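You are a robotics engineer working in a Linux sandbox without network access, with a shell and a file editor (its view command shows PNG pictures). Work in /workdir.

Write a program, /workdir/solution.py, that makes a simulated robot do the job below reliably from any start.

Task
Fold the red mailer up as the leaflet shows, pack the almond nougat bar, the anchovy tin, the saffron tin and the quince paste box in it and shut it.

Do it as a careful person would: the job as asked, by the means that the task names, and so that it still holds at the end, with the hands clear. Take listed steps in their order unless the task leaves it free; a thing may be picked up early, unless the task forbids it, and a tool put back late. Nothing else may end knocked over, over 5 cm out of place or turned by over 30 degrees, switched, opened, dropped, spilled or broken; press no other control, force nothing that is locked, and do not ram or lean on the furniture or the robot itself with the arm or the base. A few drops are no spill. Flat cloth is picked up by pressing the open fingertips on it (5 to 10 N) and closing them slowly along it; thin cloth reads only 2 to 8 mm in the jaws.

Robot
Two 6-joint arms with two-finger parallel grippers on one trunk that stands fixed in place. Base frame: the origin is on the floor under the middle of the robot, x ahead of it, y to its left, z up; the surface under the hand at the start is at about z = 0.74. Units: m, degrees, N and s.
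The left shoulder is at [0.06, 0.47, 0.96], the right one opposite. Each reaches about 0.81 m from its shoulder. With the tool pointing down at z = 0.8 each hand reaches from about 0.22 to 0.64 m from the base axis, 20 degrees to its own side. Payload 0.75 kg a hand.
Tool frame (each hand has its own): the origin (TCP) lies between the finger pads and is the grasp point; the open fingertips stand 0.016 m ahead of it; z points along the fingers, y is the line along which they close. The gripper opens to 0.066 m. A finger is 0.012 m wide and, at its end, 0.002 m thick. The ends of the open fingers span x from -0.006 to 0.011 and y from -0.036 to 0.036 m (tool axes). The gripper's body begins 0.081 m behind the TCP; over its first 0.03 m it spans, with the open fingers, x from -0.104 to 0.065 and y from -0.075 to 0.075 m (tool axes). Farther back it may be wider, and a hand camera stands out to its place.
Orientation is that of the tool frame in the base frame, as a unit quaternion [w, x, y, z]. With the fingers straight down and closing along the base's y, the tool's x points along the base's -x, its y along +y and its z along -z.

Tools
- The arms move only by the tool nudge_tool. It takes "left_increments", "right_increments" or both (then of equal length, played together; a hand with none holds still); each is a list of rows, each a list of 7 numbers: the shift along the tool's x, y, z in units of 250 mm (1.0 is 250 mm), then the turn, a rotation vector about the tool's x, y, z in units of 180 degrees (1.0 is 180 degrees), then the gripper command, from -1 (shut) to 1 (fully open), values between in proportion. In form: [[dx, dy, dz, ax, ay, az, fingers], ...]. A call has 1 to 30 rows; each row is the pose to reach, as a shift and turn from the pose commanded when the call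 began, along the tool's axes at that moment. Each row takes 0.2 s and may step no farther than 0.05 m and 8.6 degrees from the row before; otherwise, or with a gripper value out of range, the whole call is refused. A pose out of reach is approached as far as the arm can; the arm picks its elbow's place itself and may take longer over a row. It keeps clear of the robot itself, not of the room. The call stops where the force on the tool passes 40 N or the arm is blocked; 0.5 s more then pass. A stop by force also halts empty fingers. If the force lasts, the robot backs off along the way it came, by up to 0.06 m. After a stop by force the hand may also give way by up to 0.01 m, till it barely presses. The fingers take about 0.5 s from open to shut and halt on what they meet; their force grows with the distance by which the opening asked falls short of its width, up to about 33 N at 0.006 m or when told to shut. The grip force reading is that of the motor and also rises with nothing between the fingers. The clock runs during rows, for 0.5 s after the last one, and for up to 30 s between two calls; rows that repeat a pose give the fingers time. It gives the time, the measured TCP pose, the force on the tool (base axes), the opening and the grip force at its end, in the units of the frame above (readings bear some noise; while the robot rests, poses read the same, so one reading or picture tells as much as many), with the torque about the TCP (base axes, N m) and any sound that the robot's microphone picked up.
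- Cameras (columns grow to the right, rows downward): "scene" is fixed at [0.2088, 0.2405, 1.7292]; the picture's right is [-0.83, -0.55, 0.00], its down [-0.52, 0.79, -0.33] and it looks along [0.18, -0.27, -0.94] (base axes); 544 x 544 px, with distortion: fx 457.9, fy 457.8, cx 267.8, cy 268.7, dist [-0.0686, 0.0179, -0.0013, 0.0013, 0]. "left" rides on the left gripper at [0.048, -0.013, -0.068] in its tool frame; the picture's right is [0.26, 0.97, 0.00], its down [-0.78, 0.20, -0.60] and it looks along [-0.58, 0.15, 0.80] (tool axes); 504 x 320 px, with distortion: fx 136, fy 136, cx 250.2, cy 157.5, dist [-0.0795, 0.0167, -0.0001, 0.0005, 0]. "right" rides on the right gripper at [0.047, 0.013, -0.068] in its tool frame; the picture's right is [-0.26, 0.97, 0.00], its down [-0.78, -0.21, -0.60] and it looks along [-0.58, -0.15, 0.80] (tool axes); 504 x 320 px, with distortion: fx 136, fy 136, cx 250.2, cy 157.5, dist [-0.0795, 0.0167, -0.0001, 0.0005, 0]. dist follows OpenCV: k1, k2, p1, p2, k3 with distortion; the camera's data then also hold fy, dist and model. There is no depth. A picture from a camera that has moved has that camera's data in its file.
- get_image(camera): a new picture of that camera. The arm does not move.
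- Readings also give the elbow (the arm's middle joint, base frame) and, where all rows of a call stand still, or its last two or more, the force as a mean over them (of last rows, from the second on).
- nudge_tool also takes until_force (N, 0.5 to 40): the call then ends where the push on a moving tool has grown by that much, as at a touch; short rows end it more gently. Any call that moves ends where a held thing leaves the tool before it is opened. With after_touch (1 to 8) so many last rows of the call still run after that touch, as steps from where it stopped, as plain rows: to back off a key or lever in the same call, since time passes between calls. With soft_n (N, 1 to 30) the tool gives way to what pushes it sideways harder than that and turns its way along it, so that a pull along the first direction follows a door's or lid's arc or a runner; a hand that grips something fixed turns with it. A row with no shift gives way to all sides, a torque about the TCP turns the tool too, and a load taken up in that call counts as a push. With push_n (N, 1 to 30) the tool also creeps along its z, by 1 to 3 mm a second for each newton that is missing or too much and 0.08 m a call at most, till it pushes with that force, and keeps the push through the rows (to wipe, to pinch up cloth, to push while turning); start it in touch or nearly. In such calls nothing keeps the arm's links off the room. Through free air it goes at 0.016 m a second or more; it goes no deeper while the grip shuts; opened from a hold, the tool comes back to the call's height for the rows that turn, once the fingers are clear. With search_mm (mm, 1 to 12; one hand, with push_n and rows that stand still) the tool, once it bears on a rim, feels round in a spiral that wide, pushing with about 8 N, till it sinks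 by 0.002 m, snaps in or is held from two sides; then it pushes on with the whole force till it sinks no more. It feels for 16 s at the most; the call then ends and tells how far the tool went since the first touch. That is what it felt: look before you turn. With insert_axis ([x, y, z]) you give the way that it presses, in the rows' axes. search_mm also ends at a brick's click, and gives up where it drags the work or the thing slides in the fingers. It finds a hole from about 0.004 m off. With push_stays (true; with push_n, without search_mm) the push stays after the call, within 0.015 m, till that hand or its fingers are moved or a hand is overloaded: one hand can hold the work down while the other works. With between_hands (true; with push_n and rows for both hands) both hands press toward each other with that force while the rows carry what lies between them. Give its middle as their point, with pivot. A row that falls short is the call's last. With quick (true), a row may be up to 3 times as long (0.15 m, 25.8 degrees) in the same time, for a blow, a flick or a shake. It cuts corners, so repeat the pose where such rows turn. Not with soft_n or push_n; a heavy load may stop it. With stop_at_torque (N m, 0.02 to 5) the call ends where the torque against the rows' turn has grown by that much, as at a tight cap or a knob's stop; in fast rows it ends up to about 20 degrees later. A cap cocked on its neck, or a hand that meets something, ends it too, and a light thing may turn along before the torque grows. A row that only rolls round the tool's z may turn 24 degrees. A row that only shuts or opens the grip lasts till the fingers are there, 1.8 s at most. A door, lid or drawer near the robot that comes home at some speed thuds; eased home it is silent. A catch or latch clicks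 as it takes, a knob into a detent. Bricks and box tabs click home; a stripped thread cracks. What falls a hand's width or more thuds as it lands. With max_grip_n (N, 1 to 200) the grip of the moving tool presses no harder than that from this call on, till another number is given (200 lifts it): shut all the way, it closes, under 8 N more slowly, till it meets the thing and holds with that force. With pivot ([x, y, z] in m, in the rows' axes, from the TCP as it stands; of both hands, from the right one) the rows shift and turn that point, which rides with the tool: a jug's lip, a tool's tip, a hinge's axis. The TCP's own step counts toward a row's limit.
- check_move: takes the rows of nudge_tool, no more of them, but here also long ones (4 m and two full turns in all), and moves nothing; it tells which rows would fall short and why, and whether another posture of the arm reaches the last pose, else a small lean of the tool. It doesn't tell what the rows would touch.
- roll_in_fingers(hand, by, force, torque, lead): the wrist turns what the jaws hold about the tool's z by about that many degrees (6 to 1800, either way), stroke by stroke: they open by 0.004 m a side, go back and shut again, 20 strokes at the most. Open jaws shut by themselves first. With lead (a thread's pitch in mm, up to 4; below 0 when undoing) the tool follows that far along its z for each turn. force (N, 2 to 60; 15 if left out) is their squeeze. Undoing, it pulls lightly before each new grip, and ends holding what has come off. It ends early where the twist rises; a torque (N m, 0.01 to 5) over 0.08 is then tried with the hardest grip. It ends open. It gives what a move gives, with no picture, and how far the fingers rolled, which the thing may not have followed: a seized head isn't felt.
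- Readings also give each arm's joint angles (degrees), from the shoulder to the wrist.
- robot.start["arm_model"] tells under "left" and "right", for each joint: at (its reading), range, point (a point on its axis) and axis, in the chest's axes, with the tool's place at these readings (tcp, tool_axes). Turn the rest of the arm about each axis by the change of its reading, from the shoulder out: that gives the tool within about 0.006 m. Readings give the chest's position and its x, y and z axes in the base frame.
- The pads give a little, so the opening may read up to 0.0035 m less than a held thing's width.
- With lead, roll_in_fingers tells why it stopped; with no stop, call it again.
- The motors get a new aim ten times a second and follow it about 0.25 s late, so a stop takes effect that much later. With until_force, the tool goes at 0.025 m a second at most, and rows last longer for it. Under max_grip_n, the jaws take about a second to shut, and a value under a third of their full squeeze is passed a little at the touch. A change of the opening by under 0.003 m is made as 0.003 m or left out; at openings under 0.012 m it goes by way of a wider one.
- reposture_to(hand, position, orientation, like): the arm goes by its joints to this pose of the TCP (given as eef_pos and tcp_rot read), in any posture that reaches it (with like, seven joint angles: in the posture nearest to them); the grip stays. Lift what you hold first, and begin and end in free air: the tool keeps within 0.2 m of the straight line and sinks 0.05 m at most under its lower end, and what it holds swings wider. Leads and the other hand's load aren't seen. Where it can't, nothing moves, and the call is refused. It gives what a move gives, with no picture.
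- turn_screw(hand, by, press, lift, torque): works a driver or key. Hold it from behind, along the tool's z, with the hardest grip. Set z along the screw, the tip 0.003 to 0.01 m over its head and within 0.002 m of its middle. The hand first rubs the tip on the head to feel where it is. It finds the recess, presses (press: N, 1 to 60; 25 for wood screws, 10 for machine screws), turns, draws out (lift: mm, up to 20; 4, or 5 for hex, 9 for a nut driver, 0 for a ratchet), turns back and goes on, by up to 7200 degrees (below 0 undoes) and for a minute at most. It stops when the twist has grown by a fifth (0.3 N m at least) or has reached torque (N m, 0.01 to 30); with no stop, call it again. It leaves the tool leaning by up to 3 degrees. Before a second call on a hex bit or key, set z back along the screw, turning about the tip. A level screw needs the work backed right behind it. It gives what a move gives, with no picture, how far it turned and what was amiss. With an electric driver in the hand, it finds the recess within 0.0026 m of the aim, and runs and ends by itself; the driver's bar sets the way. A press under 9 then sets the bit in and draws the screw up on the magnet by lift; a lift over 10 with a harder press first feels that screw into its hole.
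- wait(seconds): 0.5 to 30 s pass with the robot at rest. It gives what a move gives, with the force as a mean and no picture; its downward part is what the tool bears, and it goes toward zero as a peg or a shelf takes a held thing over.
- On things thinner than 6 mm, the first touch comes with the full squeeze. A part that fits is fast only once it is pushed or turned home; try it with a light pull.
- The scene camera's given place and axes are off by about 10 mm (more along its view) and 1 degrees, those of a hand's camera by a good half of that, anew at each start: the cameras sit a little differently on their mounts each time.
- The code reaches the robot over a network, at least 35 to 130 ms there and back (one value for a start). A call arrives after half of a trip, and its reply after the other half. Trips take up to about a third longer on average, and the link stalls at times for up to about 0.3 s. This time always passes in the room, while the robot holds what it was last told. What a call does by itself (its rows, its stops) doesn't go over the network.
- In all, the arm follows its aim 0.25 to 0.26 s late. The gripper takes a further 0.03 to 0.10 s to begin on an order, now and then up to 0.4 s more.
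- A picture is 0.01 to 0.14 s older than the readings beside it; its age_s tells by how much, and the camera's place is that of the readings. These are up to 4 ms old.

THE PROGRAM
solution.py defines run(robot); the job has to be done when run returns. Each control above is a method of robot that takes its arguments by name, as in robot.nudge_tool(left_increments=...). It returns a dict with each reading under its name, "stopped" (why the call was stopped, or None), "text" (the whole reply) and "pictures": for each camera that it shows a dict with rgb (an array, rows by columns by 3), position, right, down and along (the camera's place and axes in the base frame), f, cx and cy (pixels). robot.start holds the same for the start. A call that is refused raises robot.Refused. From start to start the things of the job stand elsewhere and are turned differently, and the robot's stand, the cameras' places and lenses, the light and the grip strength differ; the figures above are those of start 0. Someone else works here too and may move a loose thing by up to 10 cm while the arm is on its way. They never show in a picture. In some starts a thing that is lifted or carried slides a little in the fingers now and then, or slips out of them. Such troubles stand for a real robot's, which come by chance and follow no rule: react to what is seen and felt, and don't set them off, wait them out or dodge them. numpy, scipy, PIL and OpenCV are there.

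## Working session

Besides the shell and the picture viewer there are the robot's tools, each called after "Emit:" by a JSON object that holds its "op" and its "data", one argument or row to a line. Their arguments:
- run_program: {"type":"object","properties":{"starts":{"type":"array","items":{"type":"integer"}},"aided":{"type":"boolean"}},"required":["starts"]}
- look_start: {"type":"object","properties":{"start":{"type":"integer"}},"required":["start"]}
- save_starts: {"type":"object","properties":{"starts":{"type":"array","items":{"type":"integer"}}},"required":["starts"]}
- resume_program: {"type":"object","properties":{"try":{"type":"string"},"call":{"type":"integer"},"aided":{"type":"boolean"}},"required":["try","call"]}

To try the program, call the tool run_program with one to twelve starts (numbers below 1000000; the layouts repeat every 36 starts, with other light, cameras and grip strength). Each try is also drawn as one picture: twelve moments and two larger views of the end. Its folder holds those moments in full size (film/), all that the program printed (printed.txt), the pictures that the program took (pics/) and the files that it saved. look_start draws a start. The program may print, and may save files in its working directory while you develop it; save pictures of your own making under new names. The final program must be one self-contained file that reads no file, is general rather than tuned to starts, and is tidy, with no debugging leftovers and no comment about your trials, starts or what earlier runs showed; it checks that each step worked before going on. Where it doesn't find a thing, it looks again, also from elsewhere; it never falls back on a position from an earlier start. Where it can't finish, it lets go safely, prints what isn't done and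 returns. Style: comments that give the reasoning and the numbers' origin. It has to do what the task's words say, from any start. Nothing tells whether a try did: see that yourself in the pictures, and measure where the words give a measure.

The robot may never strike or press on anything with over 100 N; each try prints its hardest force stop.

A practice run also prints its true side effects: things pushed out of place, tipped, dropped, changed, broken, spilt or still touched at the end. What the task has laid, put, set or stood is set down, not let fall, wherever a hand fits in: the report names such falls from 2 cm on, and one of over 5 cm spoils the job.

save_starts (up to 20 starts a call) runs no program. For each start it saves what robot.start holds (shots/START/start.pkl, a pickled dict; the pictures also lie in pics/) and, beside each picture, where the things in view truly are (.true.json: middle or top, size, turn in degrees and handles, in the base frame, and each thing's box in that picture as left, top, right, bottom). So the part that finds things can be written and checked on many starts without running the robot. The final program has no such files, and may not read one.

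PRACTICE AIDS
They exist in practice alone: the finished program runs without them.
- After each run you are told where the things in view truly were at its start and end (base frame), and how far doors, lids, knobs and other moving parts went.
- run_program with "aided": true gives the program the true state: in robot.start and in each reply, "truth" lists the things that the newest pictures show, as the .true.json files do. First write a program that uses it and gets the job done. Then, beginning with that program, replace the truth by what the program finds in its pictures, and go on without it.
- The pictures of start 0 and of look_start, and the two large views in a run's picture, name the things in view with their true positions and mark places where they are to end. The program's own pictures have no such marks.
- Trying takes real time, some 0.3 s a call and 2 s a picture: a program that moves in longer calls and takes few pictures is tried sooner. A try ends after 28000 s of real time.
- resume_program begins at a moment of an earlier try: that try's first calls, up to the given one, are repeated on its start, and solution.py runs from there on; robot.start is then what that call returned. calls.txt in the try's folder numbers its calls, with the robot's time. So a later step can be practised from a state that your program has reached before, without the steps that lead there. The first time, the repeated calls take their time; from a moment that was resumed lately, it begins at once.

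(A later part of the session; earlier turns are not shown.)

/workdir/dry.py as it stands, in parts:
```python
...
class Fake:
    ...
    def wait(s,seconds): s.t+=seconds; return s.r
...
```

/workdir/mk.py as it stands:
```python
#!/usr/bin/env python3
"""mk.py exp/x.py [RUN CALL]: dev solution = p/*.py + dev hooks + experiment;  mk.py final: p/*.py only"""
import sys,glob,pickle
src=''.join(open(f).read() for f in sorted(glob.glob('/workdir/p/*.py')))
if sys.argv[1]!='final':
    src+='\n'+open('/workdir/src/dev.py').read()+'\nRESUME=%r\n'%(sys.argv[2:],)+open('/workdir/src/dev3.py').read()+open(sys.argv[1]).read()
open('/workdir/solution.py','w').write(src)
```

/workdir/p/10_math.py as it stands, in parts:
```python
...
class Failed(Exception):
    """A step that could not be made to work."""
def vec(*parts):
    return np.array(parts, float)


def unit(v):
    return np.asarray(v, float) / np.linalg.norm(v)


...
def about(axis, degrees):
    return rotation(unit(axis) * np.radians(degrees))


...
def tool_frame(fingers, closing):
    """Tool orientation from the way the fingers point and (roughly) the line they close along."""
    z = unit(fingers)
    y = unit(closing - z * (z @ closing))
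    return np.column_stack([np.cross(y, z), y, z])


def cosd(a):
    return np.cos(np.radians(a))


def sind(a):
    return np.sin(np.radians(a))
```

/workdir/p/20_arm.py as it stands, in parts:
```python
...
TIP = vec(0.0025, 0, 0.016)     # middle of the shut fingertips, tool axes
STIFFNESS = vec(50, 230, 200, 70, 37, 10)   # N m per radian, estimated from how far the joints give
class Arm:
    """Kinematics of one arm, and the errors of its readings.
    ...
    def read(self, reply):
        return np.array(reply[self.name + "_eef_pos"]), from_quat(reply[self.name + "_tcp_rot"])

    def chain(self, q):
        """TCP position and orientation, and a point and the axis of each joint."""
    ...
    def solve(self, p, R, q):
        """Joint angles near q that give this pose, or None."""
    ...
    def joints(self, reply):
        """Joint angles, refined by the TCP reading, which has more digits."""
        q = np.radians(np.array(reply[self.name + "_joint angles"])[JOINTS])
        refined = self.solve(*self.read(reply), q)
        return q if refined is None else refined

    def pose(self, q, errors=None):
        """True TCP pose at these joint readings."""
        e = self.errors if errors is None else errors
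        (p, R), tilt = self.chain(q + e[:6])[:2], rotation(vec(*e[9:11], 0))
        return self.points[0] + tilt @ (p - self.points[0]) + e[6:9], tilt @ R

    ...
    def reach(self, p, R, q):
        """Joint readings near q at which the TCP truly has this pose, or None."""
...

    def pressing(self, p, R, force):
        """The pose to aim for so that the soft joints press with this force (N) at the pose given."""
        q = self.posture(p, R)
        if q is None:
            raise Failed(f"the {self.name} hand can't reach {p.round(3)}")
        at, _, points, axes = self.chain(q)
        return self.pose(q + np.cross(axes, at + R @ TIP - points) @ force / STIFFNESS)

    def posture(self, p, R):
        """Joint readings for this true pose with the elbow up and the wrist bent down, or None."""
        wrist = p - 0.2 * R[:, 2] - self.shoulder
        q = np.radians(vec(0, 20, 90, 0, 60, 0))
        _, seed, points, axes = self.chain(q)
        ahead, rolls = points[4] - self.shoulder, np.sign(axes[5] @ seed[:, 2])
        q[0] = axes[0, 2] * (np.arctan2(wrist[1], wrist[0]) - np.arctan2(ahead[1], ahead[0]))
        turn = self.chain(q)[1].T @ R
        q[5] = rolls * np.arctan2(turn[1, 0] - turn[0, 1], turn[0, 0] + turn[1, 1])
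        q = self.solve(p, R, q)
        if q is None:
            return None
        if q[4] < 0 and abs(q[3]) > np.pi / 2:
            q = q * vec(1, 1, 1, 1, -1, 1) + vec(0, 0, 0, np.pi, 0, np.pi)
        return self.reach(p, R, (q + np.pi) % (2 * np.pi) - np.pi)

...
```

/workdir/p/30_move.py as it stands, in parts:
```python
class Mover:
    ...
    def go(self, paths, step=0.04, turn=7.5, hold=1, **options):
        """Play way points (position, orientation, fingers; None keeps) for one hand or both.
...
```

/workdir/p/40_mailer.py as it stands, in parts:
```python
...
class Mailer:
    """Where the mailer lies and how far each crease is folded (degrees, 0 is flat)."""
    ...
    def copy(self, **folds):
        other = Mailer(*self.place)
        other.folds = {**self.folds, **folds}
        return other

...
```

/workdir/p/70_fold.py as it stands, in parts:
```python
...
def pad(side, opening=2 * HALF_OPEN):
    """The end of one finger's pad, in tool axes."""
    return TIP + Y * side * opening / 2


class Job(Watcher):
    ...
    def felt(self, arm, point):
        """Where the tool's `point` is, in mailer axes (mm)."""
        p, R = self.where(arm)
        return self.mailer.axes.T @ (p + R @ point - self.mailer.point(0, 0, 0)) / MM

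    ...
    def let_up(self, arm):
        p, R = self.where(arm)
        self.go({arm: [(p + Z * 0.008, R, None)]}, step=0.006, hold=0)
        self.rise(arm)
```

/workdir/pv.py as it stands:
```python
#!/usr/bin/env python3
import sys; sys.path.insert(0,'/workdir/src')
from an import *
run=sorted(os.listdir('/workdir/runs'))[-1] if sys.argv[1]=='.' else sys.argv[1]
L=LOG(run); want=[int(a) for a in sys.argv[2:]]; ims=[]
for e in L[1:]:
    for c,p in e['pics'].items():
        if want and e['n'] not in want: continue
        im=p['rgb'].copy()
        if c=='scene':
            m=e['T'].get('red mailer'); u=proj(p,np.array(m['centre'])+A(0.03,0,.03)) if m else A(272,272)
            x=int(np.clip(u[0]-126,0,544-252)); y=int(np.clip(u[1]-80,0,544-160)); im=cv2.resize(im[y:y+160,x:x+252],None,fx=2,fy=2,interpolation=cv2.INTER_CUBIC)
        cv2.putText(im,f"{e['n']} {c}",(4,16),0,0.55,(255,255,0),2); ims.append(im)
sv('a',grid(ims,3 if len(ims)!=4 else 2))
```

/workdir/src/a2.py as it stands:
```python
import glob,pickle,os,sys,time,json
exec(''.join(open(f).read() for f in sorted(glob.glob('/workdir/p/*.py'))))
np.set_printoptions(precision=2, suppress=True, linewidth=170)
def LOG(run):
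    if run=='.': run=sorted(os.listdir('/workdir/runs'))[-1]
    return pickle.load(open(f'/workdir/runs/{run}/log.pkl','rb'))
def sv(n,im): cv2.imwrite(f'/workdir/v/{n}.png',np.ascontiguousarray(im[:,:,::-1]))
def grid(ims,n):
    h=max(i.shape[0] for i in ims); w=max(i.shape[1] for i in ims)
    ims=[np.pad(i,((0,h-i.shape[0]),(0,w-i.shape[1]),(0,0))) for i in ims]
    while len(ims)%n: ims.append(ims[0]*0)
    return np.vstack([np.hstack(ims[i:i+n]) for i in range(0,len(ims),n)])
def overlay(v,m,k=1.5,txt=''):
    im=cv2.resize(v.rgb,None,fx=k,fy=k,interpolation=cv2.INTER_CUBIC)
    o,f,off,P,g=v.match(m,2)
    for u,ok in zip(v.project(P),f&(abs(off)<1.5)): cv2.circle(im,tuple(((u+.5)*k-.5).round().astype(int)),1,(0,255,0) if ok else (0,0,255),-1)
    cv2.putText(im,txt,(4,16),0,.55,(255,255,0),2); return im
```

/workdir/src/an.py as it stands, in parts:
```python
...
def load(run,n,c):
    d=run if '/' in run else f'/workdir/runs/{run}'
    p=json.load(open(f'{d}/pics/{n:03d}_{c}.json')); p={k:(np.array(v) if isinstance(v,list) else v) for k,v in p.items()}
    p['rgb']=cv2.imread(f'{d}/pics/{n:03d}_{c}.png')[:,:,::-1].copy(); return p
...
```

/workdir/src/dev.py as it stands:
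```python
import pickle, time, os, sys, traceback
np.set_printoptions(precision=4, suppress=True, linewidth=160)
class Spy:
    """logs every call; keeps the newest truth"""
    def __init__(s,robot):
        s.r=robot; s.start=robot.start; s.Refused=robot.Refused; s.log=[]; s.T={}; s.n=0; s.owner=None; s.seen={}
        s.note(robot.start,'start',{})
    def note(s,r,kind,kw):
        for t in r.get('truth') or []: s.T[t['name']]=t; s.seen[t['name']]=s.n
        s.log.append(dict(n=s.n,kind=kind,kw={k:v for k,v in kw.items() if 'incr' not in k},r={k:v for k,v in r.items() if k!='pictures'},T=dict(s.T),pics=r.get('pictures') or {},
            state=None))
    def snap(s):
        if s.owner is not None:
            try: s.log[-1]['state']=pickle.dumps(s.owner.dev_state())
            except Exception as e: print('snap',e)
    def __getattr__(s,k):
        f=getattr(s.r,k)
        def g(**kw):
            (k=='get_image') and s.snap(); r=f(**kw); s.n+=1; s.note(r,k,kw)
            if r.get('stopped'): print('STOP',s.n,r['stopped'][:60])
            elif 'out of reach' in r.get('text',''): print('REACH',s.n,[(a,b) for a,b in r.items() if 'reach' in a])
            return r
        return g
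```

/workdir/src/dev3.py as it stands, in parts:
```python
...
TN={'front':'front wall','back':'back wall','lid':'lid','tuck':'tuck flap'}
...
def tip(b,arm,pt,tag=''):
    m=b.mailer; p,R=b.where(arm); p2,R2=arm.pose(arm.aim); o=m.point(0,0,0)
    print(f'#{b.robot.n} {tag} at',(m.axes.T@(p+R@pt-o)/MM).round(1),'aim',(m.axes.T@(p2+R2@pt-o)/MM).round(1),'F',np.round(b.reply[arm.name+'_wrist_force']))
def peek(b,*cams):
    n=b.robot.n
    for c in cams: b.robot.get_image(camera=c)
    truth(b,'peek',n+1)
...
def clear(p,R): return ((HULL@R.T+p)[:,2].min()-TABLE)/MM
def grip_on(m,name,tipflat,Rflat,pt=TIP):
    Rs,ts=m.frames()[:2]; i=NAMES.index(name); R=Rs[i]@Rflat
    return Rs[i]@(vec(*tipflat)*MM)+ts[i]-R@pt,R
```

Emit:
{"op": "resume_program", "data": {
  "try": "014_start0",
  "call": 42,
  "aided": true
}}

```text
start 0: the program ran to its end; ended at 130 s after 40 calls; force stops 0; side effects: parcel right side is still touched; parcel right roll is still touched; picture: runs/017_start0/film.png
truly, at the start (base frame, m): red mailer middle [0.35, 0.148, 0.741], turned -80.0 degrees; almond nougat bar middle [0.328, -0.225, 0.752], turned 67.0 degrees; red mailer inside top [0.354, 0.149, 0.743], turned -80.0 degrees; anchovy tin middle [0.4, -0.255, 0.752], turned 67.0 degrees; saffron tin middle [0.476, -0.333, 0.752], turned 157.0 degrees; quince paste box middle [0.508, -0.255, 0.752], turned 157.0 degrees; red mailer right outer wall middle [0.372, 0.023, 0.741], turned to -0.0 degrees (shut 90.0, open 0.0); red mailer right front ear middle [0.286, 0.014, 0.741], turned to -0.0 degrees (shut 90.0, open 0.0); red mailer right wall top middle [0.378, -0.009, 0.741], turned to 0.0 degrees (shut 90.0, open 0.0); red mailer front wall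 middle [0.264, 0.133, 0.741], turned to 0.0 degrees (shut 90.0, open 0.0); red mailer right back ear middle [0.457, 0.044, 0.741], turned to 0.0 degrees (shut 90.0, open 0.0); red mailer right inner wall middle [0.384, -0.04, 0.741], turned to 0.0 degrees (shut 90.0, open 0.0); red mailer back wall middle [0.437, 0.164, 0.741], turned to -0.0 degrees (shut 90.0, open 0.0); black treats tray middle [0.418, -0.263, 0.746], turned 67.0 degrees; red mailer left outer wall middle [0.328, 0.274, 0.741], turned to -0.0 degrees (shut 90.0, open 0.0); red mailer right lid wing middle [0.542, 0.072, 0.741], turned to 0.0 degrees (shut 90.0, open 0.0)
truly, at the end (base frame, m): red mailer middle [0.35, 0.147, 0.742], turned -80.0 degrees; almond nougat bar middle [0.328, -0.225, 0.752], turned 67.0 degrees; red mailer inside top [0.354, 0.148, 0.743], turned -80.0 degrees; anchovy tin middle [0.4, -0.255, 0.752], turned 67.0 degrees; saffron tin middle [0.476, -0.333, 0.752], turned 157.0 degrees; quince paste box middle [0.508, -0.255, 0.752], turned 157.0 degrees; red mailer right outer wall middle [0.373, 0.022, 0.741], turned to -0.0 degrees (shut 90.0, open 0.0); red mailer right wall top middle [0.379, -0.01, 0.741], turned to 0.2 degrees (shut 90.0, open 0.0); red mailer right back ear middle [0.457, 0.044, 0.742], turned to 0.0 degrees (shut 90.0, open 0.0); red mailer left back ear middle [0.414, 0.282, 0.742], turned to 0.0 degrees (shut 90.0, open 0.0); red mailer right inner wall middle [0.384, -0.041, 0.742], turned to -0.0 degrees (shut 90.0, open 0.0); red mailer left outer wall middle [0.328, 0.273, 0.742], turned to -0.0 degrees (shut 90.0, open 0.0); red mailer left wall top middle [0.322, 0.305, 0.742], turned to -0.0 degrees (shut 90.0, open 0.0); red mailer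 left lid wing middle [0.504, 0.285, 0.742], turned to 0.0 degrees (shut 90.0, open 0.0); red mailer left inner wall middle [0.316, 0.336, 0.742], turned to -0.0 degrees (shut 90.0, open 0.0); red mailer right front ear middle [0.286, 0.013, 0.742], turned to 0.0 degrees (shut 90.0, open 0.0)
truly, parts that move: red mailer right outer wall turns from 90 (shut) to 0 (open) degrees: -0 at the start, -0 to -0 on the way, -0 at the end; red mailer right front ear turns from 90 (shut) to 0 (open) degrees: -0 at the start, -0 to -0 on the way, 0 at the end; red mailer right wall top turns from 90 (shut) to 0 (open) degrees: 0 at the start, 0 to 0.2 on the way, 0.2 at the end; red mailer front wall turns from 90 (shut) to 0 (open) degrees: 0 at the start, 0 to 0 on the way, -0 at the end; red mailer right back ear turns from 90 (shut) to 0 (open) degrees: 0 at the start, 0 to 0 on the way, 0 at the end; red mailer right inner wall turns from 90 (shut) to 0 (open) degrees: 0 at the start, 0 to 0 on the way, -0 at the end; red mailer back wall turns from 90 (shut) to 0 (open) degrees: -0 at the start, -0 to -0 on the way, 0 at the end; red mailer left outer wall turns from 90 (shut) to 0 (open) degrees: -0 at the start, -0 to -0 on the way, -0 at the end
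#45 planted at [-82.1 155.2   1.4] aim [-80.  153.7  -1.5] F [-6.  8. 22.]
#46 pushed at [-82.4 154.9   1.4] aim [-80.  141.7   0.6] F [-11.  21.  22.]
#47 lift at [-80.6 124.2  28. ] aim [-80.  122.8  28.5] F [-3.  5.  2.]
#48 peek: box [0.349, 0.148, 0.742] yaw 10 tilt 0 est [0.358 0.149 9.468] 
#51 planted at [-80.8 155.3   1.4] aim [-80.  153.7  -1.5] F [-6.  8. 21.]
#52 pushed at [-81.  155.3   1.4] aim [-80.  141.7   0.6] F [-11.  24.  26.]
#53 lift at [-79.2 124.3  28.3] aim [-80.  122.8  28.5] F [-3.  6.  1.]
#54 peek: box [0.349, 0.147, 0.742] yaw 11 tilt 0 est [0.358 0.149 9.468] 
#57 planted at [-81.5 156.1   1.3] aim [-80.  153.7  -1.5] F [-6. 11. 27.]
#58 pushed at [-81.5 156.    1.6] aim [-80.  141.7   0.5] F [-10.  25.  25.]
#59 lift at [-80.6 123.9  27.4] aim [-80.  122.8  28.4] F [-2.  5. -1.]
#60 peek: box [0.349, 0.147, 0.742] yaw 11 tilt 0 est [0.358 0.149 9.468] 
#63 peek: box [0.349, 0.147, 0.742] yaw 11 tilt 0 est [0.358 0.149 9.468] 
#66 planted at [ 80.4 154.5   2. ] aim [ 80.  153.7  -1.5] F [-9.  5. 16.]
#67 pushed at [ 81.4 149.    1.9] aim [ 80.  141.7   1.2] F [-12.   8.  10.]
#68 lift at [ 79.5 122.7  28.2] aim [ 80.  122.8  29.1] F [-3.  2. -3.]
#69 peek: box [0.35, 0.147, 0.742] yaw 10 tilt 0 est [0.358 0.149 9.468] 
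#72 planted at [ 80.2 154.6   2.2] aim [ 80.  153.7  -1.5] F [-9.  4. 15.]
#73 pushed at [ 81.8 148.7   2. ] aim [ 80.  141.7   1.4] F [-11.   9.  10.]
#74 lift at [ 80.1 123.3  28.7] aim [ 80.  122.8  29.3] F [-2.  1. -4.]
#75 peek: box [0.35, 0.147, 0.742] yaw 10 tilt 0 est [0.358 0.149 9.468] 
#78 planted at [ 79.8 153.4   2.1] aim [ 80.  153.7  -1.5] F [-8.  5. 14.]
#79 pushed at [ 81.1 148.4   2.1] aim [ 80.  141.7   1.3] F [-11.   8.   9.]
#80 lift at [ 79.4 124.5  27.5] aim [ 80.  122.8  29.2] F [-3.  1. -4.]
#81 peek: box [0.35, 0.147, 0.742] yaw 10 tilt 0 est [0.358 0.149 9.468] 
real 343
```

```bash
cd /workdir && python3 - <<'E'
s=open('p/20_arm.py').read()
a=s.index("    def pressing("); b=s.index("    def posture(")
s=s[:a]+'''    def pressing(self, p, R, force, point=TIP):
        """The pose to aim for so that the soft joints press with this force (N) at the pose given."""
        q = self.reach(p, R, self.aim)
        if q is None:
            raise Failed(f"the {self.name} hand can't reach {p.round(3)}")
        at, turned, points, axes = self.chain(q)
        return self.pose(q + np.cross(axes, at + turned @ point - points) @ force / STIFFNESS)

'''+s[b:]
open('p/20_arm.py','w').write(s)
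E
cat >> src/dev3.py <<'E'
def ang(b,n): return b.robot.T['red mailer '+TN[n]]['now']
E
cat > exp/f3.py <<'E'
def trial(b,arm,name,edge,inward,radius,side,tilt,N,step,yaw=0,roll=0,z0=None):
    R=about(inward,roll)@about(Z,yaw)@tool_frame(inward*sind(tilt)-Z*cosd(tilt),-side*inward); pt=pad(side)
    W=lambda d,z:b.at(edge+inward*d+Z*z,R,pt,1)
    b.go({arm:[W(-5,14)]},hold=0)
    if z0 is None:
        b.go({arm:[W(-4,6),W(-4,-1.5)]},step=.005); z0=b.felt(arm,pt)[2]; b.go({arm:[W(-4,10)]},hold=0)
    b.go({arm:[W(-4,z0+2.5)]},step=.004); e=b.felt(arm,pt)[2]-z0-2.5
    b.go({arm:[W(-4,z0-e-.3)]},step=.002); f0=b.felt(arm,pt)
    p=W(0,0)[0]; t=unit(np.cross(Z,p-arm.shoulder)); t*=np.sign(t@b.mailer.axes@inward)
    P=lambda d,z,n:(*arm.pressing(*W(d,z)[:2],t*n,pt),1)
    b.go({arm:[P(-4,z0-e-.3,N+1)]},step=.003); f1=b.felt(arm,pt)
    b.go({arm:[P(0,z0+1,N),P(1,z0+9,N)]},step=step/1000); f2=b.felt(arm,pt); a2=ang(b,name); 
    b.reply=b.robot.wait(seconds=2); f3=b.felt(arm,pt); a3=ang(b,name)
    print(f'tilt {tilt} N {N} step {step} yaw {yaw} roll {roll}: z0 {z0:.1f} e {e:.1f} plant {f0[1]:.1f},{f0[2]-z0:.1f} push {f1[1]:.1f},{f1[2]-z0:.1f} lift {f2[1]:.1f},{f2[2]-z0:.1f} edge {55*sind(a2):.1f} wait {f3[1]:.1f},{f3[2]-z0:.1f} edge {55*sind(a3):.1f} box',b.robot.T['red mailer']['centre'][:2])
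    b.go({arm:[W(-6,z0+12)]},hold=0,step=.008)
    return z0
def main(b):
    L=b.left
    for tilt in(25,8):
        z0=None
        for N,step in((2,4),(2,1.5),(5,1.5),(5,4)):
            z0=trial(b,L,'left back ear',vec(80,149.7,0),-Y,55,1,tilt,N,step,z0=z0)
E
python3 mk.py exp/f3.py 014_start0 42
```

```text
(no output)
```

Emit:
{"op": "resume_program", "data": {
  "try": "014_start0",
  "call": 42,
  "aided": true
}}

```text
start 0: the program ran to its end; ended at 175 s after 60 calls; force stops 0; side effects: parcel right side is still touched; parcel right roll is still touched; picture: runs/018_start0/film.png
truly, at the start (base frame, m): red mailer middle [0.35, 0.148, 0.741], turned -80.0 degrees; almond nougat bar middle [0.328, -0.225, 0.752], turned 67.0 degrees; red mailer inside top [0.354, 0.149, 0.743], turned -80.0 degrees; anchovy tin middle [0.4, -0.255, 0.752], turned 67.0 degrees; saffron tin middle [0.476, -0.333, 0.752], turned 157.0 degrees; quince paste box middle [0.508, -0.255, 0.752], turned 157.0 degrees; red mailer right outer wall middle [0.372, 0.023, 0.741], turned to -0.0 degrees (shut 90.0, open 0.0); red mailer right front ear middle [0.286, 0.014, 0.741], turned to -0.0 degrees (shut 90.0, open 0.0); red mailer right wall top middle [0.378, -0.009, 0.741], turned to 0.0 degrees (shut 90.0, open 0.0); red mailer front wall middle [0.264, 0.133, 0.741], turned to 0.0 degrees (shut 90.0, open 0.0); red mailer right back ear middle [0.457, 0.044, 0.741], turned to 0.0 degrees (shut 90.0, open 0.0); red mailer right inner wall middle [0.384, -0.04, 0.741], turned to 0.0 degrees (shut 90.0, open 0.0); red mailer back wall middle [0.437, 0.164, 0.741], turned to -0.0 degrees (shut 90.0, open 0.0); black treats tray middle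 [0.418, -0.263, 0.746], turned 67.0 degrees; red mailer left outer wall middle [0.328, 0.274, 0.741], turned to -0.0 degrees (shut 90.0, open 0.0); red mailer right lid wing middle [0.542, 0.072, 0.741], turned to 0.0 degrees (shut 90.0, open 0.0)
truly, at the end (base frame, m): red mailer middle [0.351, 0.147, 0.742], turned -80.0 degrees; almond nougat bar middle [0.328, -0.225, 0.752], turned 67.0 degrees; red mailer inside top [0.355, 0.148, 0.743], turned -80.0 degrees; anchovy tin middle [0.4, -0.255, 0.752], turned 67.0 degrees; saffron tin middle [0.476, -0.333, 0.752], turned 157.0 degrees; quince paste box middle [0.508, -0.255, 0.752], turned 157.0 degrees; red mailer left back ear middle [0.415, 0.281, 0.742], turned to 0.0 degrees (shut 90.0, open 0.0); red mailer right outer wall middle [0.373, 0.021, 0.741], turned to -0.0 degrees (shut 90.0, open 0.0); red mailer right wall top middle [0.378, -0.01, 0.741], turned to 0.1 degrees (shut 90.0, open 0.0); red mailer right back ear middle [0.457, 0.043, 0.742], turned to 0.4 degrees (shut 90.0, open 0.0); red mailer right inner wall middle [0.384, -0.042, 0.742], turned to -0.0 degrees (shut 90.0, open 0.0); red mailer left outer wall middle [0.329, 0.273, 0.742], turned to 0.0 degrees (shut 90.0, open 0.0); red mailer left wall top middle [0.323, 0.304, 0.742], turned to -0.0 degrees (shut 90.0, open 0.0); red mailer left lid wing middle [0.505, 0.284, 0.742], turned to -0.0 degrees (shut 90.0, open 0.0); red mailer left inner wall middle [0.318, 0.336, 0.742], turned to -0.0 degrees (shut 90.0, open 0.0); red mailer right front ear middle [0.286, 0.013, 0.742], turned to 0.4 degrees (shut 90.0, open 0.0)
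truly, parts that move: red mailer right outer wall turns from 90 (shut) to 0 (open) degrees: -0 at the start, -0 to 0.2 on the way, -0 at the end; red mailer right front ear turns from 90 (shut) to 0 (open) degrees: -0 at the start, -0 to 0.4 on the way, 0.4 at the end; red mailer right wall top turns from 90 (shut) to 0 (open) degrees: 0 at the start, 0 to 0.2 on the way, 0.1 at the end; red mailer front wall turns from 90 (shut) to 0 (open) degrees: 0 at the start, 0 to 0 on the way, 0 at the end; red mailer right back ear turns from 90 (shut) to 0 (open) degrees: 0 at the start, 0 to 0.4 on the way, 0.4 at the end; red mailer right inner wall turns from 90 (shut) to 0 (open) degrees: 0 at the start, 0 to 0 on the way, -0 at the end; red mailer back wall turns from 90 (shut) to 0 (open) degrees: -0 at the start, -0 to -0 on the way, 0 at the end; red mailer left outer wall turns from 90 (shut) to 0 (open) degrees: -0 at the start, -0 to -0 on the way, 0 at the end
tilt 25 N 2 step 4 yaw 0 roll 0: z0 2.0 e 0.7 plant 152.9,0.2 push 149.4,0.3 lift 148.3,6.4 edge 6.6 wait 148.3,6.7 edge 7.0 box [0.35, 0.148]
tilt 25 N 2 step 1.5 yaw 0 roll 0: z0 2.0 e -0.2 plant 153.6,0.1 push 148.9,-0.1 lift 148.1,7.5 edge 7.7 wait 148.1,7.9 edge 8.1 box [0.35, 0.148]
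tilt 25 N 5 step 1.5 yaw 0 roll 0: z0 2.0 e -0.0 plant 154.3,0.2 push 149.1,0.3 lift 147.7,7.3 edge 7.3 wait 147.5,7.6 edge 7.6 box [0.351, 0.148]
tilt 25 N 5 step 4 yaw 0 roll 0: z0 2.0 e -0.4 plant 154.0,1.0 push 148.0,0.6 lift 147.5,7.0 edge 7.1 wait 147.4,7.4 edge 7.5 box [0.351, 0.147]
tilt 8 N 2 step 4 yaw 0 roll 0: z0 1.3 e 0.9 plant 154.2,-0.0 push 154.1,0.1 lift 147.3,7.5 edge 6.2 wait 147.2,8.2 edge 6.8 box [0.351, 0.147]
tilt 8 N 2 step 1.5 yaw 0 roll 0: z0 1.3 e 0.9 plant 154.2,-0.1 push 152.8,-0.0 lift 147.3,8.4 edge 7.2 wait 147.1,8.9 edge 7.7 box [0.351, 0.148]
tilt 8 N 5 step 1.5 yaw 0 roll 0: z0 1.3 e 0.8 plant 153.4,0.5 push 148.2,0.2 lift 147.0,7.7 edge 7.8 wait 146.8,8.2 edge 8.4 box [0.351, 0.147]
tilt 8 N 5 step 4 yaw 0 roll 0: z0 1.3 e 0.4 plant 153.6,0.3 push 147.5,0.1 lift 146.8,7.2 edge 7.3 wait 146.9,8.0 edge 7.8 box [0.351, 0.147]
real 597
```

```bash
cd /workdir && cat > exp/f3.py <<'E'
def peel(b,arm,name,edge,inward,radius,side,tilt=18,N=5,top=(20,40,60)):
    R=tool_frame(inward*sind(tilt)-Z*cosd(tilt),-side*inward); pt=pad(side)
    W=lambda d,z:b.at(edge+inward*d+Z*z,R,pt,1)
    b.go({arm:[W(-5,14)]},hold=0)
    b.go({arm:[W(-4,6),W(-4,-1.5)]},step=.005); z0=b.felt(arm,pt)[2]; b.go({arm:[W(-4,10)]},hold=0)
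    b.go({arm:[W(-4,z0+2.5)]},step=.004); e=b.felt(arm,pt)[2]-z0-2.5
    b.go({arm:[W(-4,z0-e-.2)]},step=.002)
    inw=b.mailer.axes@inward; t=unit(np.cross(Z,W(0,0)[0]-arm.shoulder)); t*=np.sign(t@inw)
    P=lambda d,z,F:(*arm.pressing(*W(d,z)[:2],F,pt),1)
    b.go({arm:[P(-4,z0-e-.2,t*(N+1))]},step=.003); tip(b,arm,pt,'pushed')
    a0=0
    for a1 in top:
        b.go({arm:[P(radius*(1-cosd(a)),z0+radius*sind(a),N*(t*cosd(a)-Z*sind(a)*.5)) for a in range(a0+4,a1+1,4)]},step=.003); a0=a1; tip(b,arm,pt,f'{a1} ear {ang(b,name)}')
def main(b):
    L,Rr=b.left,b.right
    peel(b,L,'left back ear',vec(80,149.7,0),-Y,55,1); peek(b,'left')
E
python3 mk.py exp/f3.py 014_start0 42
```

```text
(no output)
```

Emit:
{"op": "resume_program", "data": {
  "try": "014_start0",
  "call": 42,
  "aided": true
}}

```text
start 0: the program ran to its end; ended at 98 s after 10 calls; force stops 0; side effects: parcel left back ear is still touched; parcel right side is still touched; parcel right roll is still touched; picture: runs/019_start0/film.png
truly, at the start (base frame, m): red mailer middle [0.35, 0.148, 0.741], turned -80.0 degrees; almond nougat bar middle [0.328, -0.225, 0.752], turned 67.0 degrees; red mailer inside top [0.354, 0.149, 0.743], turned -80.0 degrees; anchovy tin middle [0.4, -0.255, 0.752], turned 67.0 degrees; saffron tin middle [0.476, -0.333, 0.752], turned 157.0 degrees; quince paste box middle [0.508, -0.255, 0.752], turned 157.0 degrees; red mailer right outer wall middle [0.372, 0.023, 0.741], turned to -0.0 degrees (shut 90.0, open 0.0); red mailer right front ear middle [0.286, 0.014, 0.741], turned to -0.0 degrees (shut 90.0, open 0.0); red mailer right wall top middle [0.378, -0.009, 0.741], turned to 0.0 degrees (shut 90.0, open 0.0);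 red mailer front wall middle [0.264, 0.133, 0.741], turned to 0.0 degrees (shut 90.0, open 0.0); red mailer right back ear middle [0.457, 0.044, 0.741], turned to 0.0 degrees (shut 90.0, open 0.0); red mailer right inner wall middle [0.384, -0.04, 0.741], turned to 0.0 degrees (shut 90.0, open 0.0); red mailer back wall middle [0.437, 0.164, 0.741], turned to -0.0 degrees (shut 90.0, open 0.0); black treats tray middle [0.418, -0.263, 0.746], turned 67.0 degrees; red mailer left outer wall middle [0.328, 0.274, 0.741], turned to -0.0 degrees (shut 90.0, open 0.0); red mailer right lid wing middle [0.542, 0.072, 0.741], turned to 0.0 degrees (shut 90.0, open 0.0)
truly, at the end (base frame, m): red mailer middle [0.349, 0.147, 0.742], turned -80.0 degrees; almond nougat bar middle [0.328, -0.225, 0.752], turned 67.0 degrees; red mailer inside top [0.353, 0.148, 0.743], turned -80.0 degrees; anchovy tin middle [0.4, -0.255, 0.752], turned 67.0 degrees; saffron tin middle [0.476, -0.333, 0.752], turned 157.0 degrees; quince paste box middle [0.508, -0.255, 0.752], turned 157.0 degrees; red mailer right outer wall middle [0.372, 0.022, 0.741], turned to -0.0 degrees (shut 90.0, open 0.0); red mailer right wall top middle [0.378, -0.01, 0.741], turned to 0.2 degrees (shut 90.0, open 0.0); red mailer left back ear middle [0.415, 0.268, 0.765], turned to 62.5 degrees (shut 90.0, open 0.0); red mailer right back ear middle [0.457, 0.044, 0.741], turned to 0.0 degrees (shut 90.0, open 0.0); red mailer right inner wall middle [0.384, -0.041, 0.742], turned to -0.0 degrees (shut 90.0, open 0.0); red mailer left outer wall middle [0.326, 0.273, 0.742], turned to 0.0 degrees (shut 90.0, open 0.0); red mailer back wall middle [0.436, 0.163, 0.741], turned to 0.0 degrees (shut 90.0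, open 0.0); red mailer left lid wing middle [0.502, 0.286, 0.742], turned to 0.0 degrees (shut 90.0, open 0.0); red mailer right front ear middle [0.286, 0.013, 0.742], turned to -0.0 degrees (shut 90.0, open 0.0); red mailer left wall top middle [0.32, 0.305, 0.742], turned to -0.0 degrees (shut 90.0, open 0.0)
truly, parts that move: red mailer right outer wall turns from 90 (shut) to 0 (open) degrees: -0 at the start, -0 to -0 on the way, -0 at the end; red mailer right front ear turns from 90 (shut) to 0 (open) degrees: -0 at the start, -0 to -0 on the way, -0 at the end; red mailer right wall top turns from 90 (shut) to 0 (open) degrees: 0 at the start, 0 to 0.2 on the way, 0.2 at the end; red mailer front wall turns from 90 (shut) to 0 (open) degrees: 0 at the start, 0 to 0 on the way, 0 at the end; red mailer right back ear turns from 90 (shut) to 0 (open) degrees: 0 at the start, 0 to 0 on the way, 0 at the end; red mailer right inner wall turns from 90 (shut) to 0 (open) degrees: 0 at the start, 0 to 0 on the way, -0 at the end; red mailer back wall turns from 90 (shut) to 0 (open) degrees: -0 at the start, -0 to -0 on the way, 0 at the end; red mailer left outer wall turns from 90 (shut) to 0 (open) degrees: -0 at the start, -0 to -0 on the way, 0 at the end
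#48 pushed at [ 75.6 149.2   2.1] aim [ 63.8 139.3   0.5] F [7. 7. 6.]
#49 20 ear 18.2 at [ 74.3 146.1  18.9] aim [ 67.  135.3  19.6] F [ 1.  6. -5.]
#50 40 ear 38.0 at [ 74.5 137.4  35.8] aim [ 68.8 127.9  35.6] F [-2.  7. -2.]
#51 60 ear 62.5 at [ 74.2 119.8  50.9] aim [ 71.9 116.7  47.4] F [-2.  4. -3.]
#52 peek: box [0.349, 0.147, 0.742] yaw 10 tilt 0 est [0.358 0.149 9.468] LBE 62/0
real 105
```

```bash
cd /workdir && cat > exp/f4.py <<'E'
def main(b):
    L,Rr=b.left,b.right; m=b.mailer
    d=28; Rf=tool_frame(-Y*cosd(d)-X*sind(d),-Z)
    G=lambda w,e,pt,f,up=0:(lambda p,R:(p+Z*up,R,f))(*grip_on(m.copy(**{'back':w,'left back ear':e}),'left back ear',(76,112,0),Rf,pt))
    p,R=L.pose(L.aim); b.go({L:[(p+m.axes@vec(0,.05,.005),R,1)]},step=.015)
    p,R,_=G(0,55,pad(1)-Y*.0013,1)
    b.go({L:[(p+m.axes@vec(0,.06,0),R,1)]}); peek(b,'left')
    b.go({L:[(p,R,1)]},step=.008); peek(b,'left')
    b.go({L:[G(0,55,pad(1,.033*(1+f))-Y*.0013,f) for f in np.linspace(.8,-.9,8)]+[G(0,55,TIP,-1)]},hold=2); peek(b,'left'); print(b.reply['left_grip_width'])
    b.let_up(Rr)
    for w,e,up in((0,55,.03),(30,45,0),(60,35,.0),(90,0,.012),(95,-20,0.012)):
        b.go({L:[G(w,e,TIP,-1,up)]}); print(w,e,up,b.reply['left_grip_width']); peek(b,'left','right','scene')
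    b.go({L:[G(95,-20,TIP,-1,.08)]}); peek(b,'left','right','scene')
E
python3 mk.py exp/f4.py 019_start0 52
```

```text
(no output)
```

Emit:
{"op": "resume_program", "data": {
  "try": "019_start0",
  "call": 52,
  "aided": true
}}

```text
start 0: the program ran to its end; ended at 121 s after 33 calls; force stops 0; side effects: parcel left back ear is still touched; parcel right dust is still touched; picture: runs/020_start0/film.png
truly, at the start (base frame, m): red mailer middle [0.35, 0.148, 0.741], turned -80.0 degrees; almond nougat bar middle [0.328, -0.225, 0.752], turned 67.0 degrees; red mailer inside top [0.354, 0.149, 0.743], turned -80.0 degrees; anchovy tin middle [0.4, -0.255, 0.752], turned 67.0 degrees; saffron tin middle [0.476, -0.333, 0.752], turned 157.0 degrees; quince paste box middle [0.508, -0.255, 0.752], turned 157.0 degrees; red mailer right outer wall middle [0.372, 0.023, 0.741], turned to -0.0 degrees (shut 90.0, open 0.0); red mailer right front ear middle [0.286, 0.014, 0.741], turned to -0.0 degrees (shut 90.0, open 0.0); red mailer right wall top middle [0.378, -0.009, 0.741], turned to 0.0 degrees (shut 90.0, open 0.0); red mailer front wall middle [0.264, 0.133, 0.741], turned to 0.0 degrees (shut 90.0, open 0.0); red mailer right back ear middle [0.457, 0.044, 0.741], turned to 0.0 degrees (shut 90.0, open 0.0); red mailer right inner wall middle [0.384, -0.04, 0.741], turned to 0.0 degrees (shut 90.0, open 0.0); red mailer back wall middle [0.437, 0.164, 0.741], turned to -0.0 degrees (shut 90.0, open 0.0); black treats tray middle [0.418, -0.263, 0.746], turned 67.0 degrees; red mailer left outer wall middle [0.328, 0.274, 0.741], turned to -0.0 degrees (shut 90.0, open 0.0); red mailer right lid wing middle [0.542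, 0.072, 0.741], turned to 0.0 degrees (shut 90.0, open 0.0)
truly, at the end (base frame, m): red mailer middle [0.349, 0.159, 0.785], turned -83.0 degrees; almond nougat bar middle [0.328, -0.225, 0.752], turned 67.0 degrees; red mailer inside top [0.352, 0.159, 0.788], turned -83.0 degrees; saffron tin middle [0.476, -0.333, 0.752], turned 157.0 degrees; quince paste box middle [0.508, -0.255, 0.752], turned 157.0 degrees; red mailer left back ear middle [0.394, 0.283, 0.84], turned to -17.6 degrees (shut 90.0, open 0.0); red mailer right lid wing middle [0.409, 0.051, 0.918], turned to 0.8 degrees (shut 90.0, open 0.0); red mailer right back ear middle [0.416, 0.043, 0.829], turned to 0.7 degrees (shut 90.0, open 0.0); red mailer left outer wall middle [0.333, 0.285, 0.791], turned to 0.6 degrees (shut 90.0, open 0.0); red mailer left lid wing middle [0.382, 0.266, 0.928], turned to 0.0 degrees (shut 90.0, open 0.0); red mailer left wall top middle [0.328, 0.317, 0.793], turned to -0.0 degrees (shut 90.0, open 0.0); red mailer left inner wall middle [0.324, 0.349, 0.794], turned to -0.0 degrees (shut 90.0, open 0.0); red mailer right outer wall middle [0.364, 0.032, 0.78], turned to 0.8 degrees (shut 90.0, open 0.0); red mailer right wall top middle [0.368, 0.0, 0.779], turned to 0.7 degrees (shut 90.0, open 0.0); red mailer right inner wall middle [0.372, -0.031, 0.779], turned to 0.5 degrees (shut 90.0, open 0.0); red mailer back wall middle [0.401, 0.163, 0.836], turned to 72.6 degrees (shut 90.0, open 0.0)
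truly, parts that move: red mailer right outer wall turns from 90 (shut) to 0 (open) degrees: -0 at the start, -0 to 2.1 on the way, 0.8 at the end; red mailer right front ear turns from 90 (shut) to 0 (open) degrees: -0 at the start, -0 to -0 on the way, -0 at the end; red mailer right wall top turns from 90 (shut) to 0 (open) degrees: 0 at the start, 0 to 0.7 on the way, 0.7 at the end; red mailer front wall turns from 90 (shut) to 0 (open) degrees: 0 at the start, 0 to 0 on the way, 0 at the end; red mailer right back ear turns from 90 (shut) to 0 (open) degrees: 0 at the start, 0 to 0.7 on the way, 0.7 at the end; red mailer right inner wall turns from 90 (shut) to 0 (open) degrees: 0 at the start, 0 to 0.5 on the way, 0.5 at the end; red mailer back wall turns from 90 (shut) to 0 (open) degrees: -0 at the start, -0.2 to 90.5 on the way, 72.6 at the end; red mailer left outer wall turns from 90 (shut) to 0 (open) degrees: -0 at the start, -0 to 1.1 on the way, 0.6 at the end
#55 peek: box [0.349, 0.147, 0.742] yaw 10 tilt 0 est [0.358 0.149 9.468] LBE 29/0
#57 peek: box [0.349, 0.147, 0.742] yaw 10 tilt 0 est [0.358 0.149 9.468] LBE 48/0
#59 peek: box [0.349, 0.147, 0.742] yaw 10 tilt 0 est [0.358 0.149 9.468] LBE 53/0
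0.0018
0 55 0.03 0.0018
#65 peek: box [0.347, 0.151, 0.76] yaw 10 tilt 6 est [0.358 0.149 9.468] LBE 48/0, RO 2/0
30 45 0 0.0018
#69 peek: box [0.349, 0.15, 0.742] yaw 10 tilt 0 est [0.358 0.149 9.468] back 30/0, LBE 44/0
60 35 0.0 0.0018
#73 peek: box [0.349, 0.149, 0.743] yaw 10 tilt 1 est [0.358 0.149 9.468] back 59/0, LBE 34/0
90 0 0.012 0.0018
#77 peek: box [0.349, 0.151, 0.747] yaw 8 tilt 4 est [0.358 0.149 9.468] back 85/0
95 -20 0.012 0.0018
#81 peek: box [0.349, 0.153, 0.746] yaw 8 tilt 4 est [0.358 0.149 9.468] back 90/0, LBE -19/0
#85 peek: box [0.349, 0.159, 0.785] yaw 7 tilt 21 est [0.358 0.149 9.468] back 73/0, LBE -18/0
real 177
```

```bash
cd /workdir && python3 pv.py . 59 67 68 75 76 77 83 84 85
```

```text
(no output)
```

View /workdir/v/a.png

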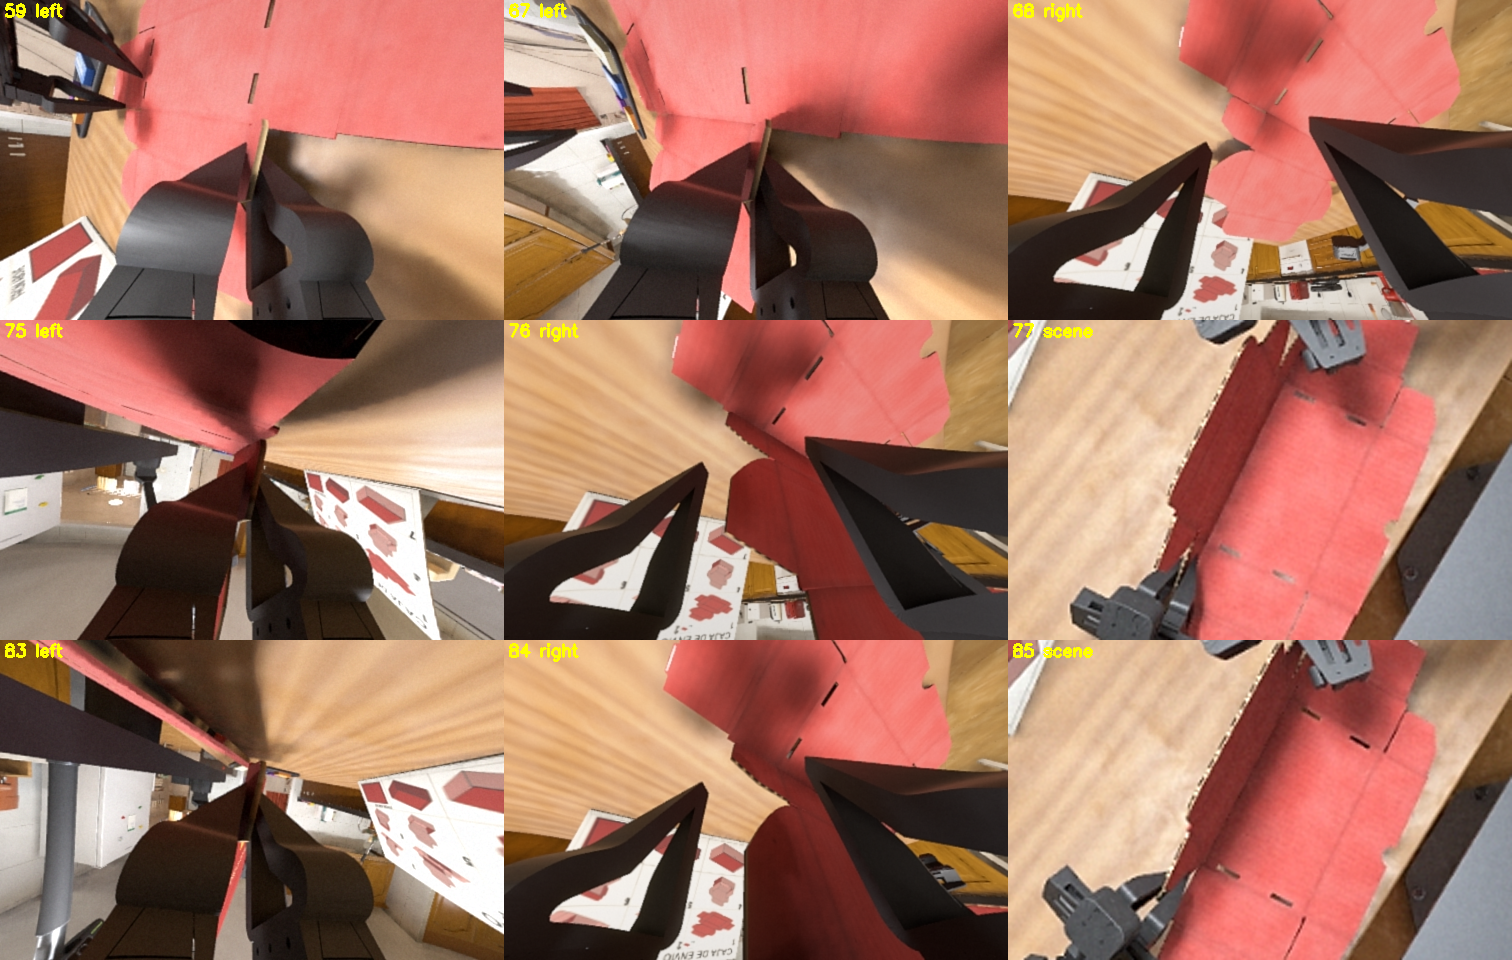

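```bash
cd /workdir && python3 - <<'E'
exec(open('/workdir/src/a2.py').read())
L=LOG('020_start0')
for e in L:
    if e['kind']=='nudge_tool' and e['n']>57:
        st=pickle.loads(e['state']) if e['state'] else None
        if not st: continue
        a=Arm.__new__(Arm); a.__dict__.update(st['left']); r=e['r']; q=a.joints(r)
        print(e['n'],'dq',np.degrees(q-a.aim).round(1),'q',np.degrees(q).round(),'F',r['left_wrist_force'],'T',r['left_wrist_torque'],r['left_gripper_force'],e['T']['red mailer back wall']['now'],e['T']['red mailer left back ear']['now'])
print(L[-1]['T']['red mailer']); print(L[-1]['T']['red mailer back wall'])
E
```

```text
58 dq [ 0.1  0.  -0.1  0.2  0.  -0.2] q [  9.  44.  95.  46.  71. -16.] F [0.7, -2.5, 2.6] T [-0.08, -0.01, 0.02] 32.2 0.1 53.3
60 dq [-0.   0.1 -0.1  0.   0.  -0.3] q [  9.  44.  95.  45.  71. -16.] F [1.9, -1.0, 3.6] T [-0.01, -0.14, 0.06] 32.6 0.4 54.1
61 dq [-0.   0.1 -0.1  0.1 -0.  -0.2] q [  9.  44.  95.  45.  71. -16.] F [1.5, -1.9, 3.0] T [0.1, -0.1, 0.08] 32.9 0.4 54.2
62 dq [-0.1 -0.1  0.2 -0.  -0.1 -0.1] q [  9.  39.  96.  44.  73. -13.] F [9.3, -2.4, -6.7] T [-0.09, -0.13, 0.11] 33.5 -0.2 48.2
66 dq [-0.4 -0.2  0.2  0.1  0.4  0. ] q [ 10.  30. 120.  68.  45. -58.] F [7.6, 1.6, -2.3] T [-0.11, 0.42, -0.2] 33.1 29.8 43.9
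70 dq [-0.2 -0.5 -0.2 -1.2  0.1  1.3] q [  11.   28.  136.  115.   43. -127.] F [0.4, 2.6, 9.2] T [0.08, 0.41, -0.14] 32.5 59.2 34.4
74 dq [ 0.1 -0.   0.1  0.3  0.1  0.2] q [   2.   37.  128.   96.   62. -163.] F [-4.3, -1.5, 5.6] T [0.17, 0.3, 0.18] 32.8 85.3 1.2
78 dq [-0.2 -0.1  0.1 -0.1  0.2  0.3] q [   1.   40.  115.   74.   68. -157.] F [-6.2, 1.5, 5.2] T [-0.04, 0.03, 0.13] 33.3 90.5 -18.6
82 dq [-0.3  0.5  0.1 -0.9 -0.4  0.7] q [   1.   29.  117.   69.   71. -147.] F [5.3, 1.9, -10.6] T [0.55, -0.06, 0.24] 33.1 72.7 -17.6
{'name': 'red mailer', 'centre': [0.349, 0.159, 0.785], 'size': [0.196, 0.118, 0.003], 'yaw': -83.0, 'tilt': 21, 'foot_top_z': [0.758, 0.812]}
{'name': 'red mailer back wall', 'centre': [0.401, 0.163, 0.836], 'moves': 'turns', 'axis': [0.12, -0.99, -0.04], 'pivot': [0.403, 0.165, 0.807], 'now': 72.6, 'shut_open': [90.0, 0.0]}
```

```bash
cd /workdir && cat > /tmp/t.py <<'E'
exec(open('/workdir/src/a2.py').read())
exec(open('/workdir/src/dev3.py').read())
arm=Arm(pickle.load(open('/workdir/shots/0/start.pkl','rb')),'left')
def path(m,wall,d,flipR,sched,x0=76):
    s=1 if wall=='back' else -1; ear=f'left {wall} ear'
    Rf=tool_frame(-Y*cosd(d)-s*X*sind(d),-Z*s*flipR); q=None; Q=[];C=[]
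    for w in np.linspace(0,168,57):
        e=np.interp(w,*sched); p,R=grip_on(m.copy(**{wall:w,ear:e}),ear,(s*x0,112,0),Rf)
        q=arm.posture(p,R) if q is None else arm.solve(p,R,q)
        if q is None: return None
        Q.append(np.degrees(q)); C.append(clear(p,R))
    return np.array(Q),np.array(C)
sched=((0,30,60,90,120,150,168),(58,48,35,0,-35,-50,-58))
for box in((.37,.17,0),(.37,.25,0),(.40,.15,-15),(.40,.15,15),(.33,.15,0)):
  for wall in('back','front'):
    for d in(25,35):
        r=path(Mailer(*box),wall,d,1,sched)
        if r is None: print(box,wall,d,None); continue
        Q,C=r; print(box,wall,d,'clr',C[[0,10,20,25,30,35,40,50,56]].round(),'J2max',Q[:,1].max().round(),'J3max',Q[:,2].max().round(),'J4',Q[:,3].min().round(),Q[:,3].max().round(),'J5',Q[:,4].min().round(),Q[:,4].max().round(),'J6',Q[[0,-1],5].round())
E
python3 /tmp/t.py
```

```text
(0.37, 0.17, 0) back 25 clr [30. 39. 16. -3. -4. -3. 16. 43. 46.] J2max 48.0 J3max 129.0 J4 35.0 95.0 J5 23.0 75.0 J6 [ -14. -233.]
(0.37, 0.17, 0) back 35 clr [18. 44. 32. 14. 14. 14. 32. 48. 38.] J2max 55.0 J3max 135.0 J4 33.0 132.0 J5 20.0 88.0 J6 [ -10. -274.]
(0.37, 0.17, 0) front 25 clr [30. 39. 16. -3. -4. -3. 16. 43. 46.] J2max 40.0 J3max 158.0 J4 46.0 164.0 J5 29.0 65.0 J6 [ 56. 328.]
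(0.37, 0.17, 0) front 35 clr [18. 44. 32. 14. 14. 14. 32. 48. 38.] J2max 32.0 J3max 161.0 J4 -141.0 6.0 J5 -59.0 -28.0 J6 [-132.  155.]
(0.37, 0.25, 0) back 25 clr [30. 39. 16. -3. -4. -3. 16. 43. 46.] J2max 47.0 J3max 132.0 J4 30.0 82.0 J5 29.0 77.0 J6 [ -21. -239.]
(0.37, 0.25, 0) back 35 clr [18. 44. 32. 14. 14. 14. 32. 48. 38.] J2max 54.0 J3max 139.0 J4 27.0 114.0 J5 26.0 90.0 J6 [ -17. -272.]
(0.37, 0.25, 0) front 25 clr [30. 39. 16. -3. -4. -3. 16. 43. 46.] J2max 40.0 J3max 163.0 J4 39.0 140.0 J5 34.0 67.0 J6 [ 52. 320.]
(0.37, 0.25, 0) front 35 clr [18. 44. 32. 14. 14. 14. 32. 48. 38.] J2max 33.0 J3max 168.0 J4 32.0 160.0 J5 33.0 62.0 J6 [ 39. 327.]
(0.4, 0.15, -15) back 25 clr [30. 39. 16. -3. -4. -3. 16. 43. 46.] J2max 67.0 J3max 109.0 J4 30.0 74.0 J5 34.0 97.0 J6 [  -9. -215.]
(0.4, 0.15, -15) back 35 None
(0.4, 0.15, -15) front 25 clr [30. 39. 16. -3. -4. -3. 16. 43. 46.] J2max 45.0 J3max 143.0 J4 34.0 120.0 J5 30.0 74.0 J6 [ 74. 330.]
(0.4, 0.15, -15) front 35 clr [18. 44. 32. 14. 14. 14. 32. 48. 38.] J2max 42.0 J3max 149.0 J4 28.0 147.0 J5 30.0 74.0 J6 [ 51. 335.]
(0.4, 0.15, 15) back 25 clr [30. 39. 16. -3. -4. -3. 16. 43. 46.] J2max 43.0 J3max 134.0 J4 43.0 123.0 J5 13.0 65.0 J6 [  -9. -242.]
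(0.4, 0.15, 15) back 35 clr [18. 44. 32. 14. 14. 14. 32. 48. 38.] J2max 50.0 J3max 135.0 J4 40.0 178.0 J5 13.0 78.0 J6 [  -6. -299.]
(0.4, 0.15, 15) front 25 clr [30. 39. 16. -3. -4. -3. 16. 43. 46.] J2max 40.0 J3max 153.0 J4 -300.0 -156.0 J5 24.0 69.0 J6 [ 51. 334.]
(0.4, 0.15, 15) front 35 clr [18. 44. 32. 14. 14. 14. 32. 48. 38.] J2max 32.0 J3max 151.0 J4 -310.0 -137.0 J5 23.0 54.0 J6 [ 44. 341.]
(0.33, 0.15, 0) back 25 clr [30. 39. 16. -3. -4. -3. 16. 43. 46.] J2max 43.0 J3max 136.0 J4 38.0 106.0 J5 20.0 69.0 J6 [ -15. -244.]
(0.33, 0.15, 0) back 35 clr [18. 44. 32. 14. 14. 14. 32. 48. 38.] J2max 50.0 J3max 141.0 J4 35.0 150.0 J5 20.0 82.0 J6 [ -12. -286.]
(0.33, 0.15, 0) front 25 clr [30. 39. 16. -3. -4. -3. 16. 43. 46.] J2max 40.0 J3max 161.0 J4 -127.0 -0.0 J5 -66.0 -30.0 J6 [-124.  146.]
(0.33, 0.15, 0) front 35 clr [18. 44. 32. 14. 14. 14. 32. 48. 38.] J2max 32.0 J3max 162.0 J4 -316.0 -159.0 J5 29.0 55.0 J6 [ 52. 334.]
```

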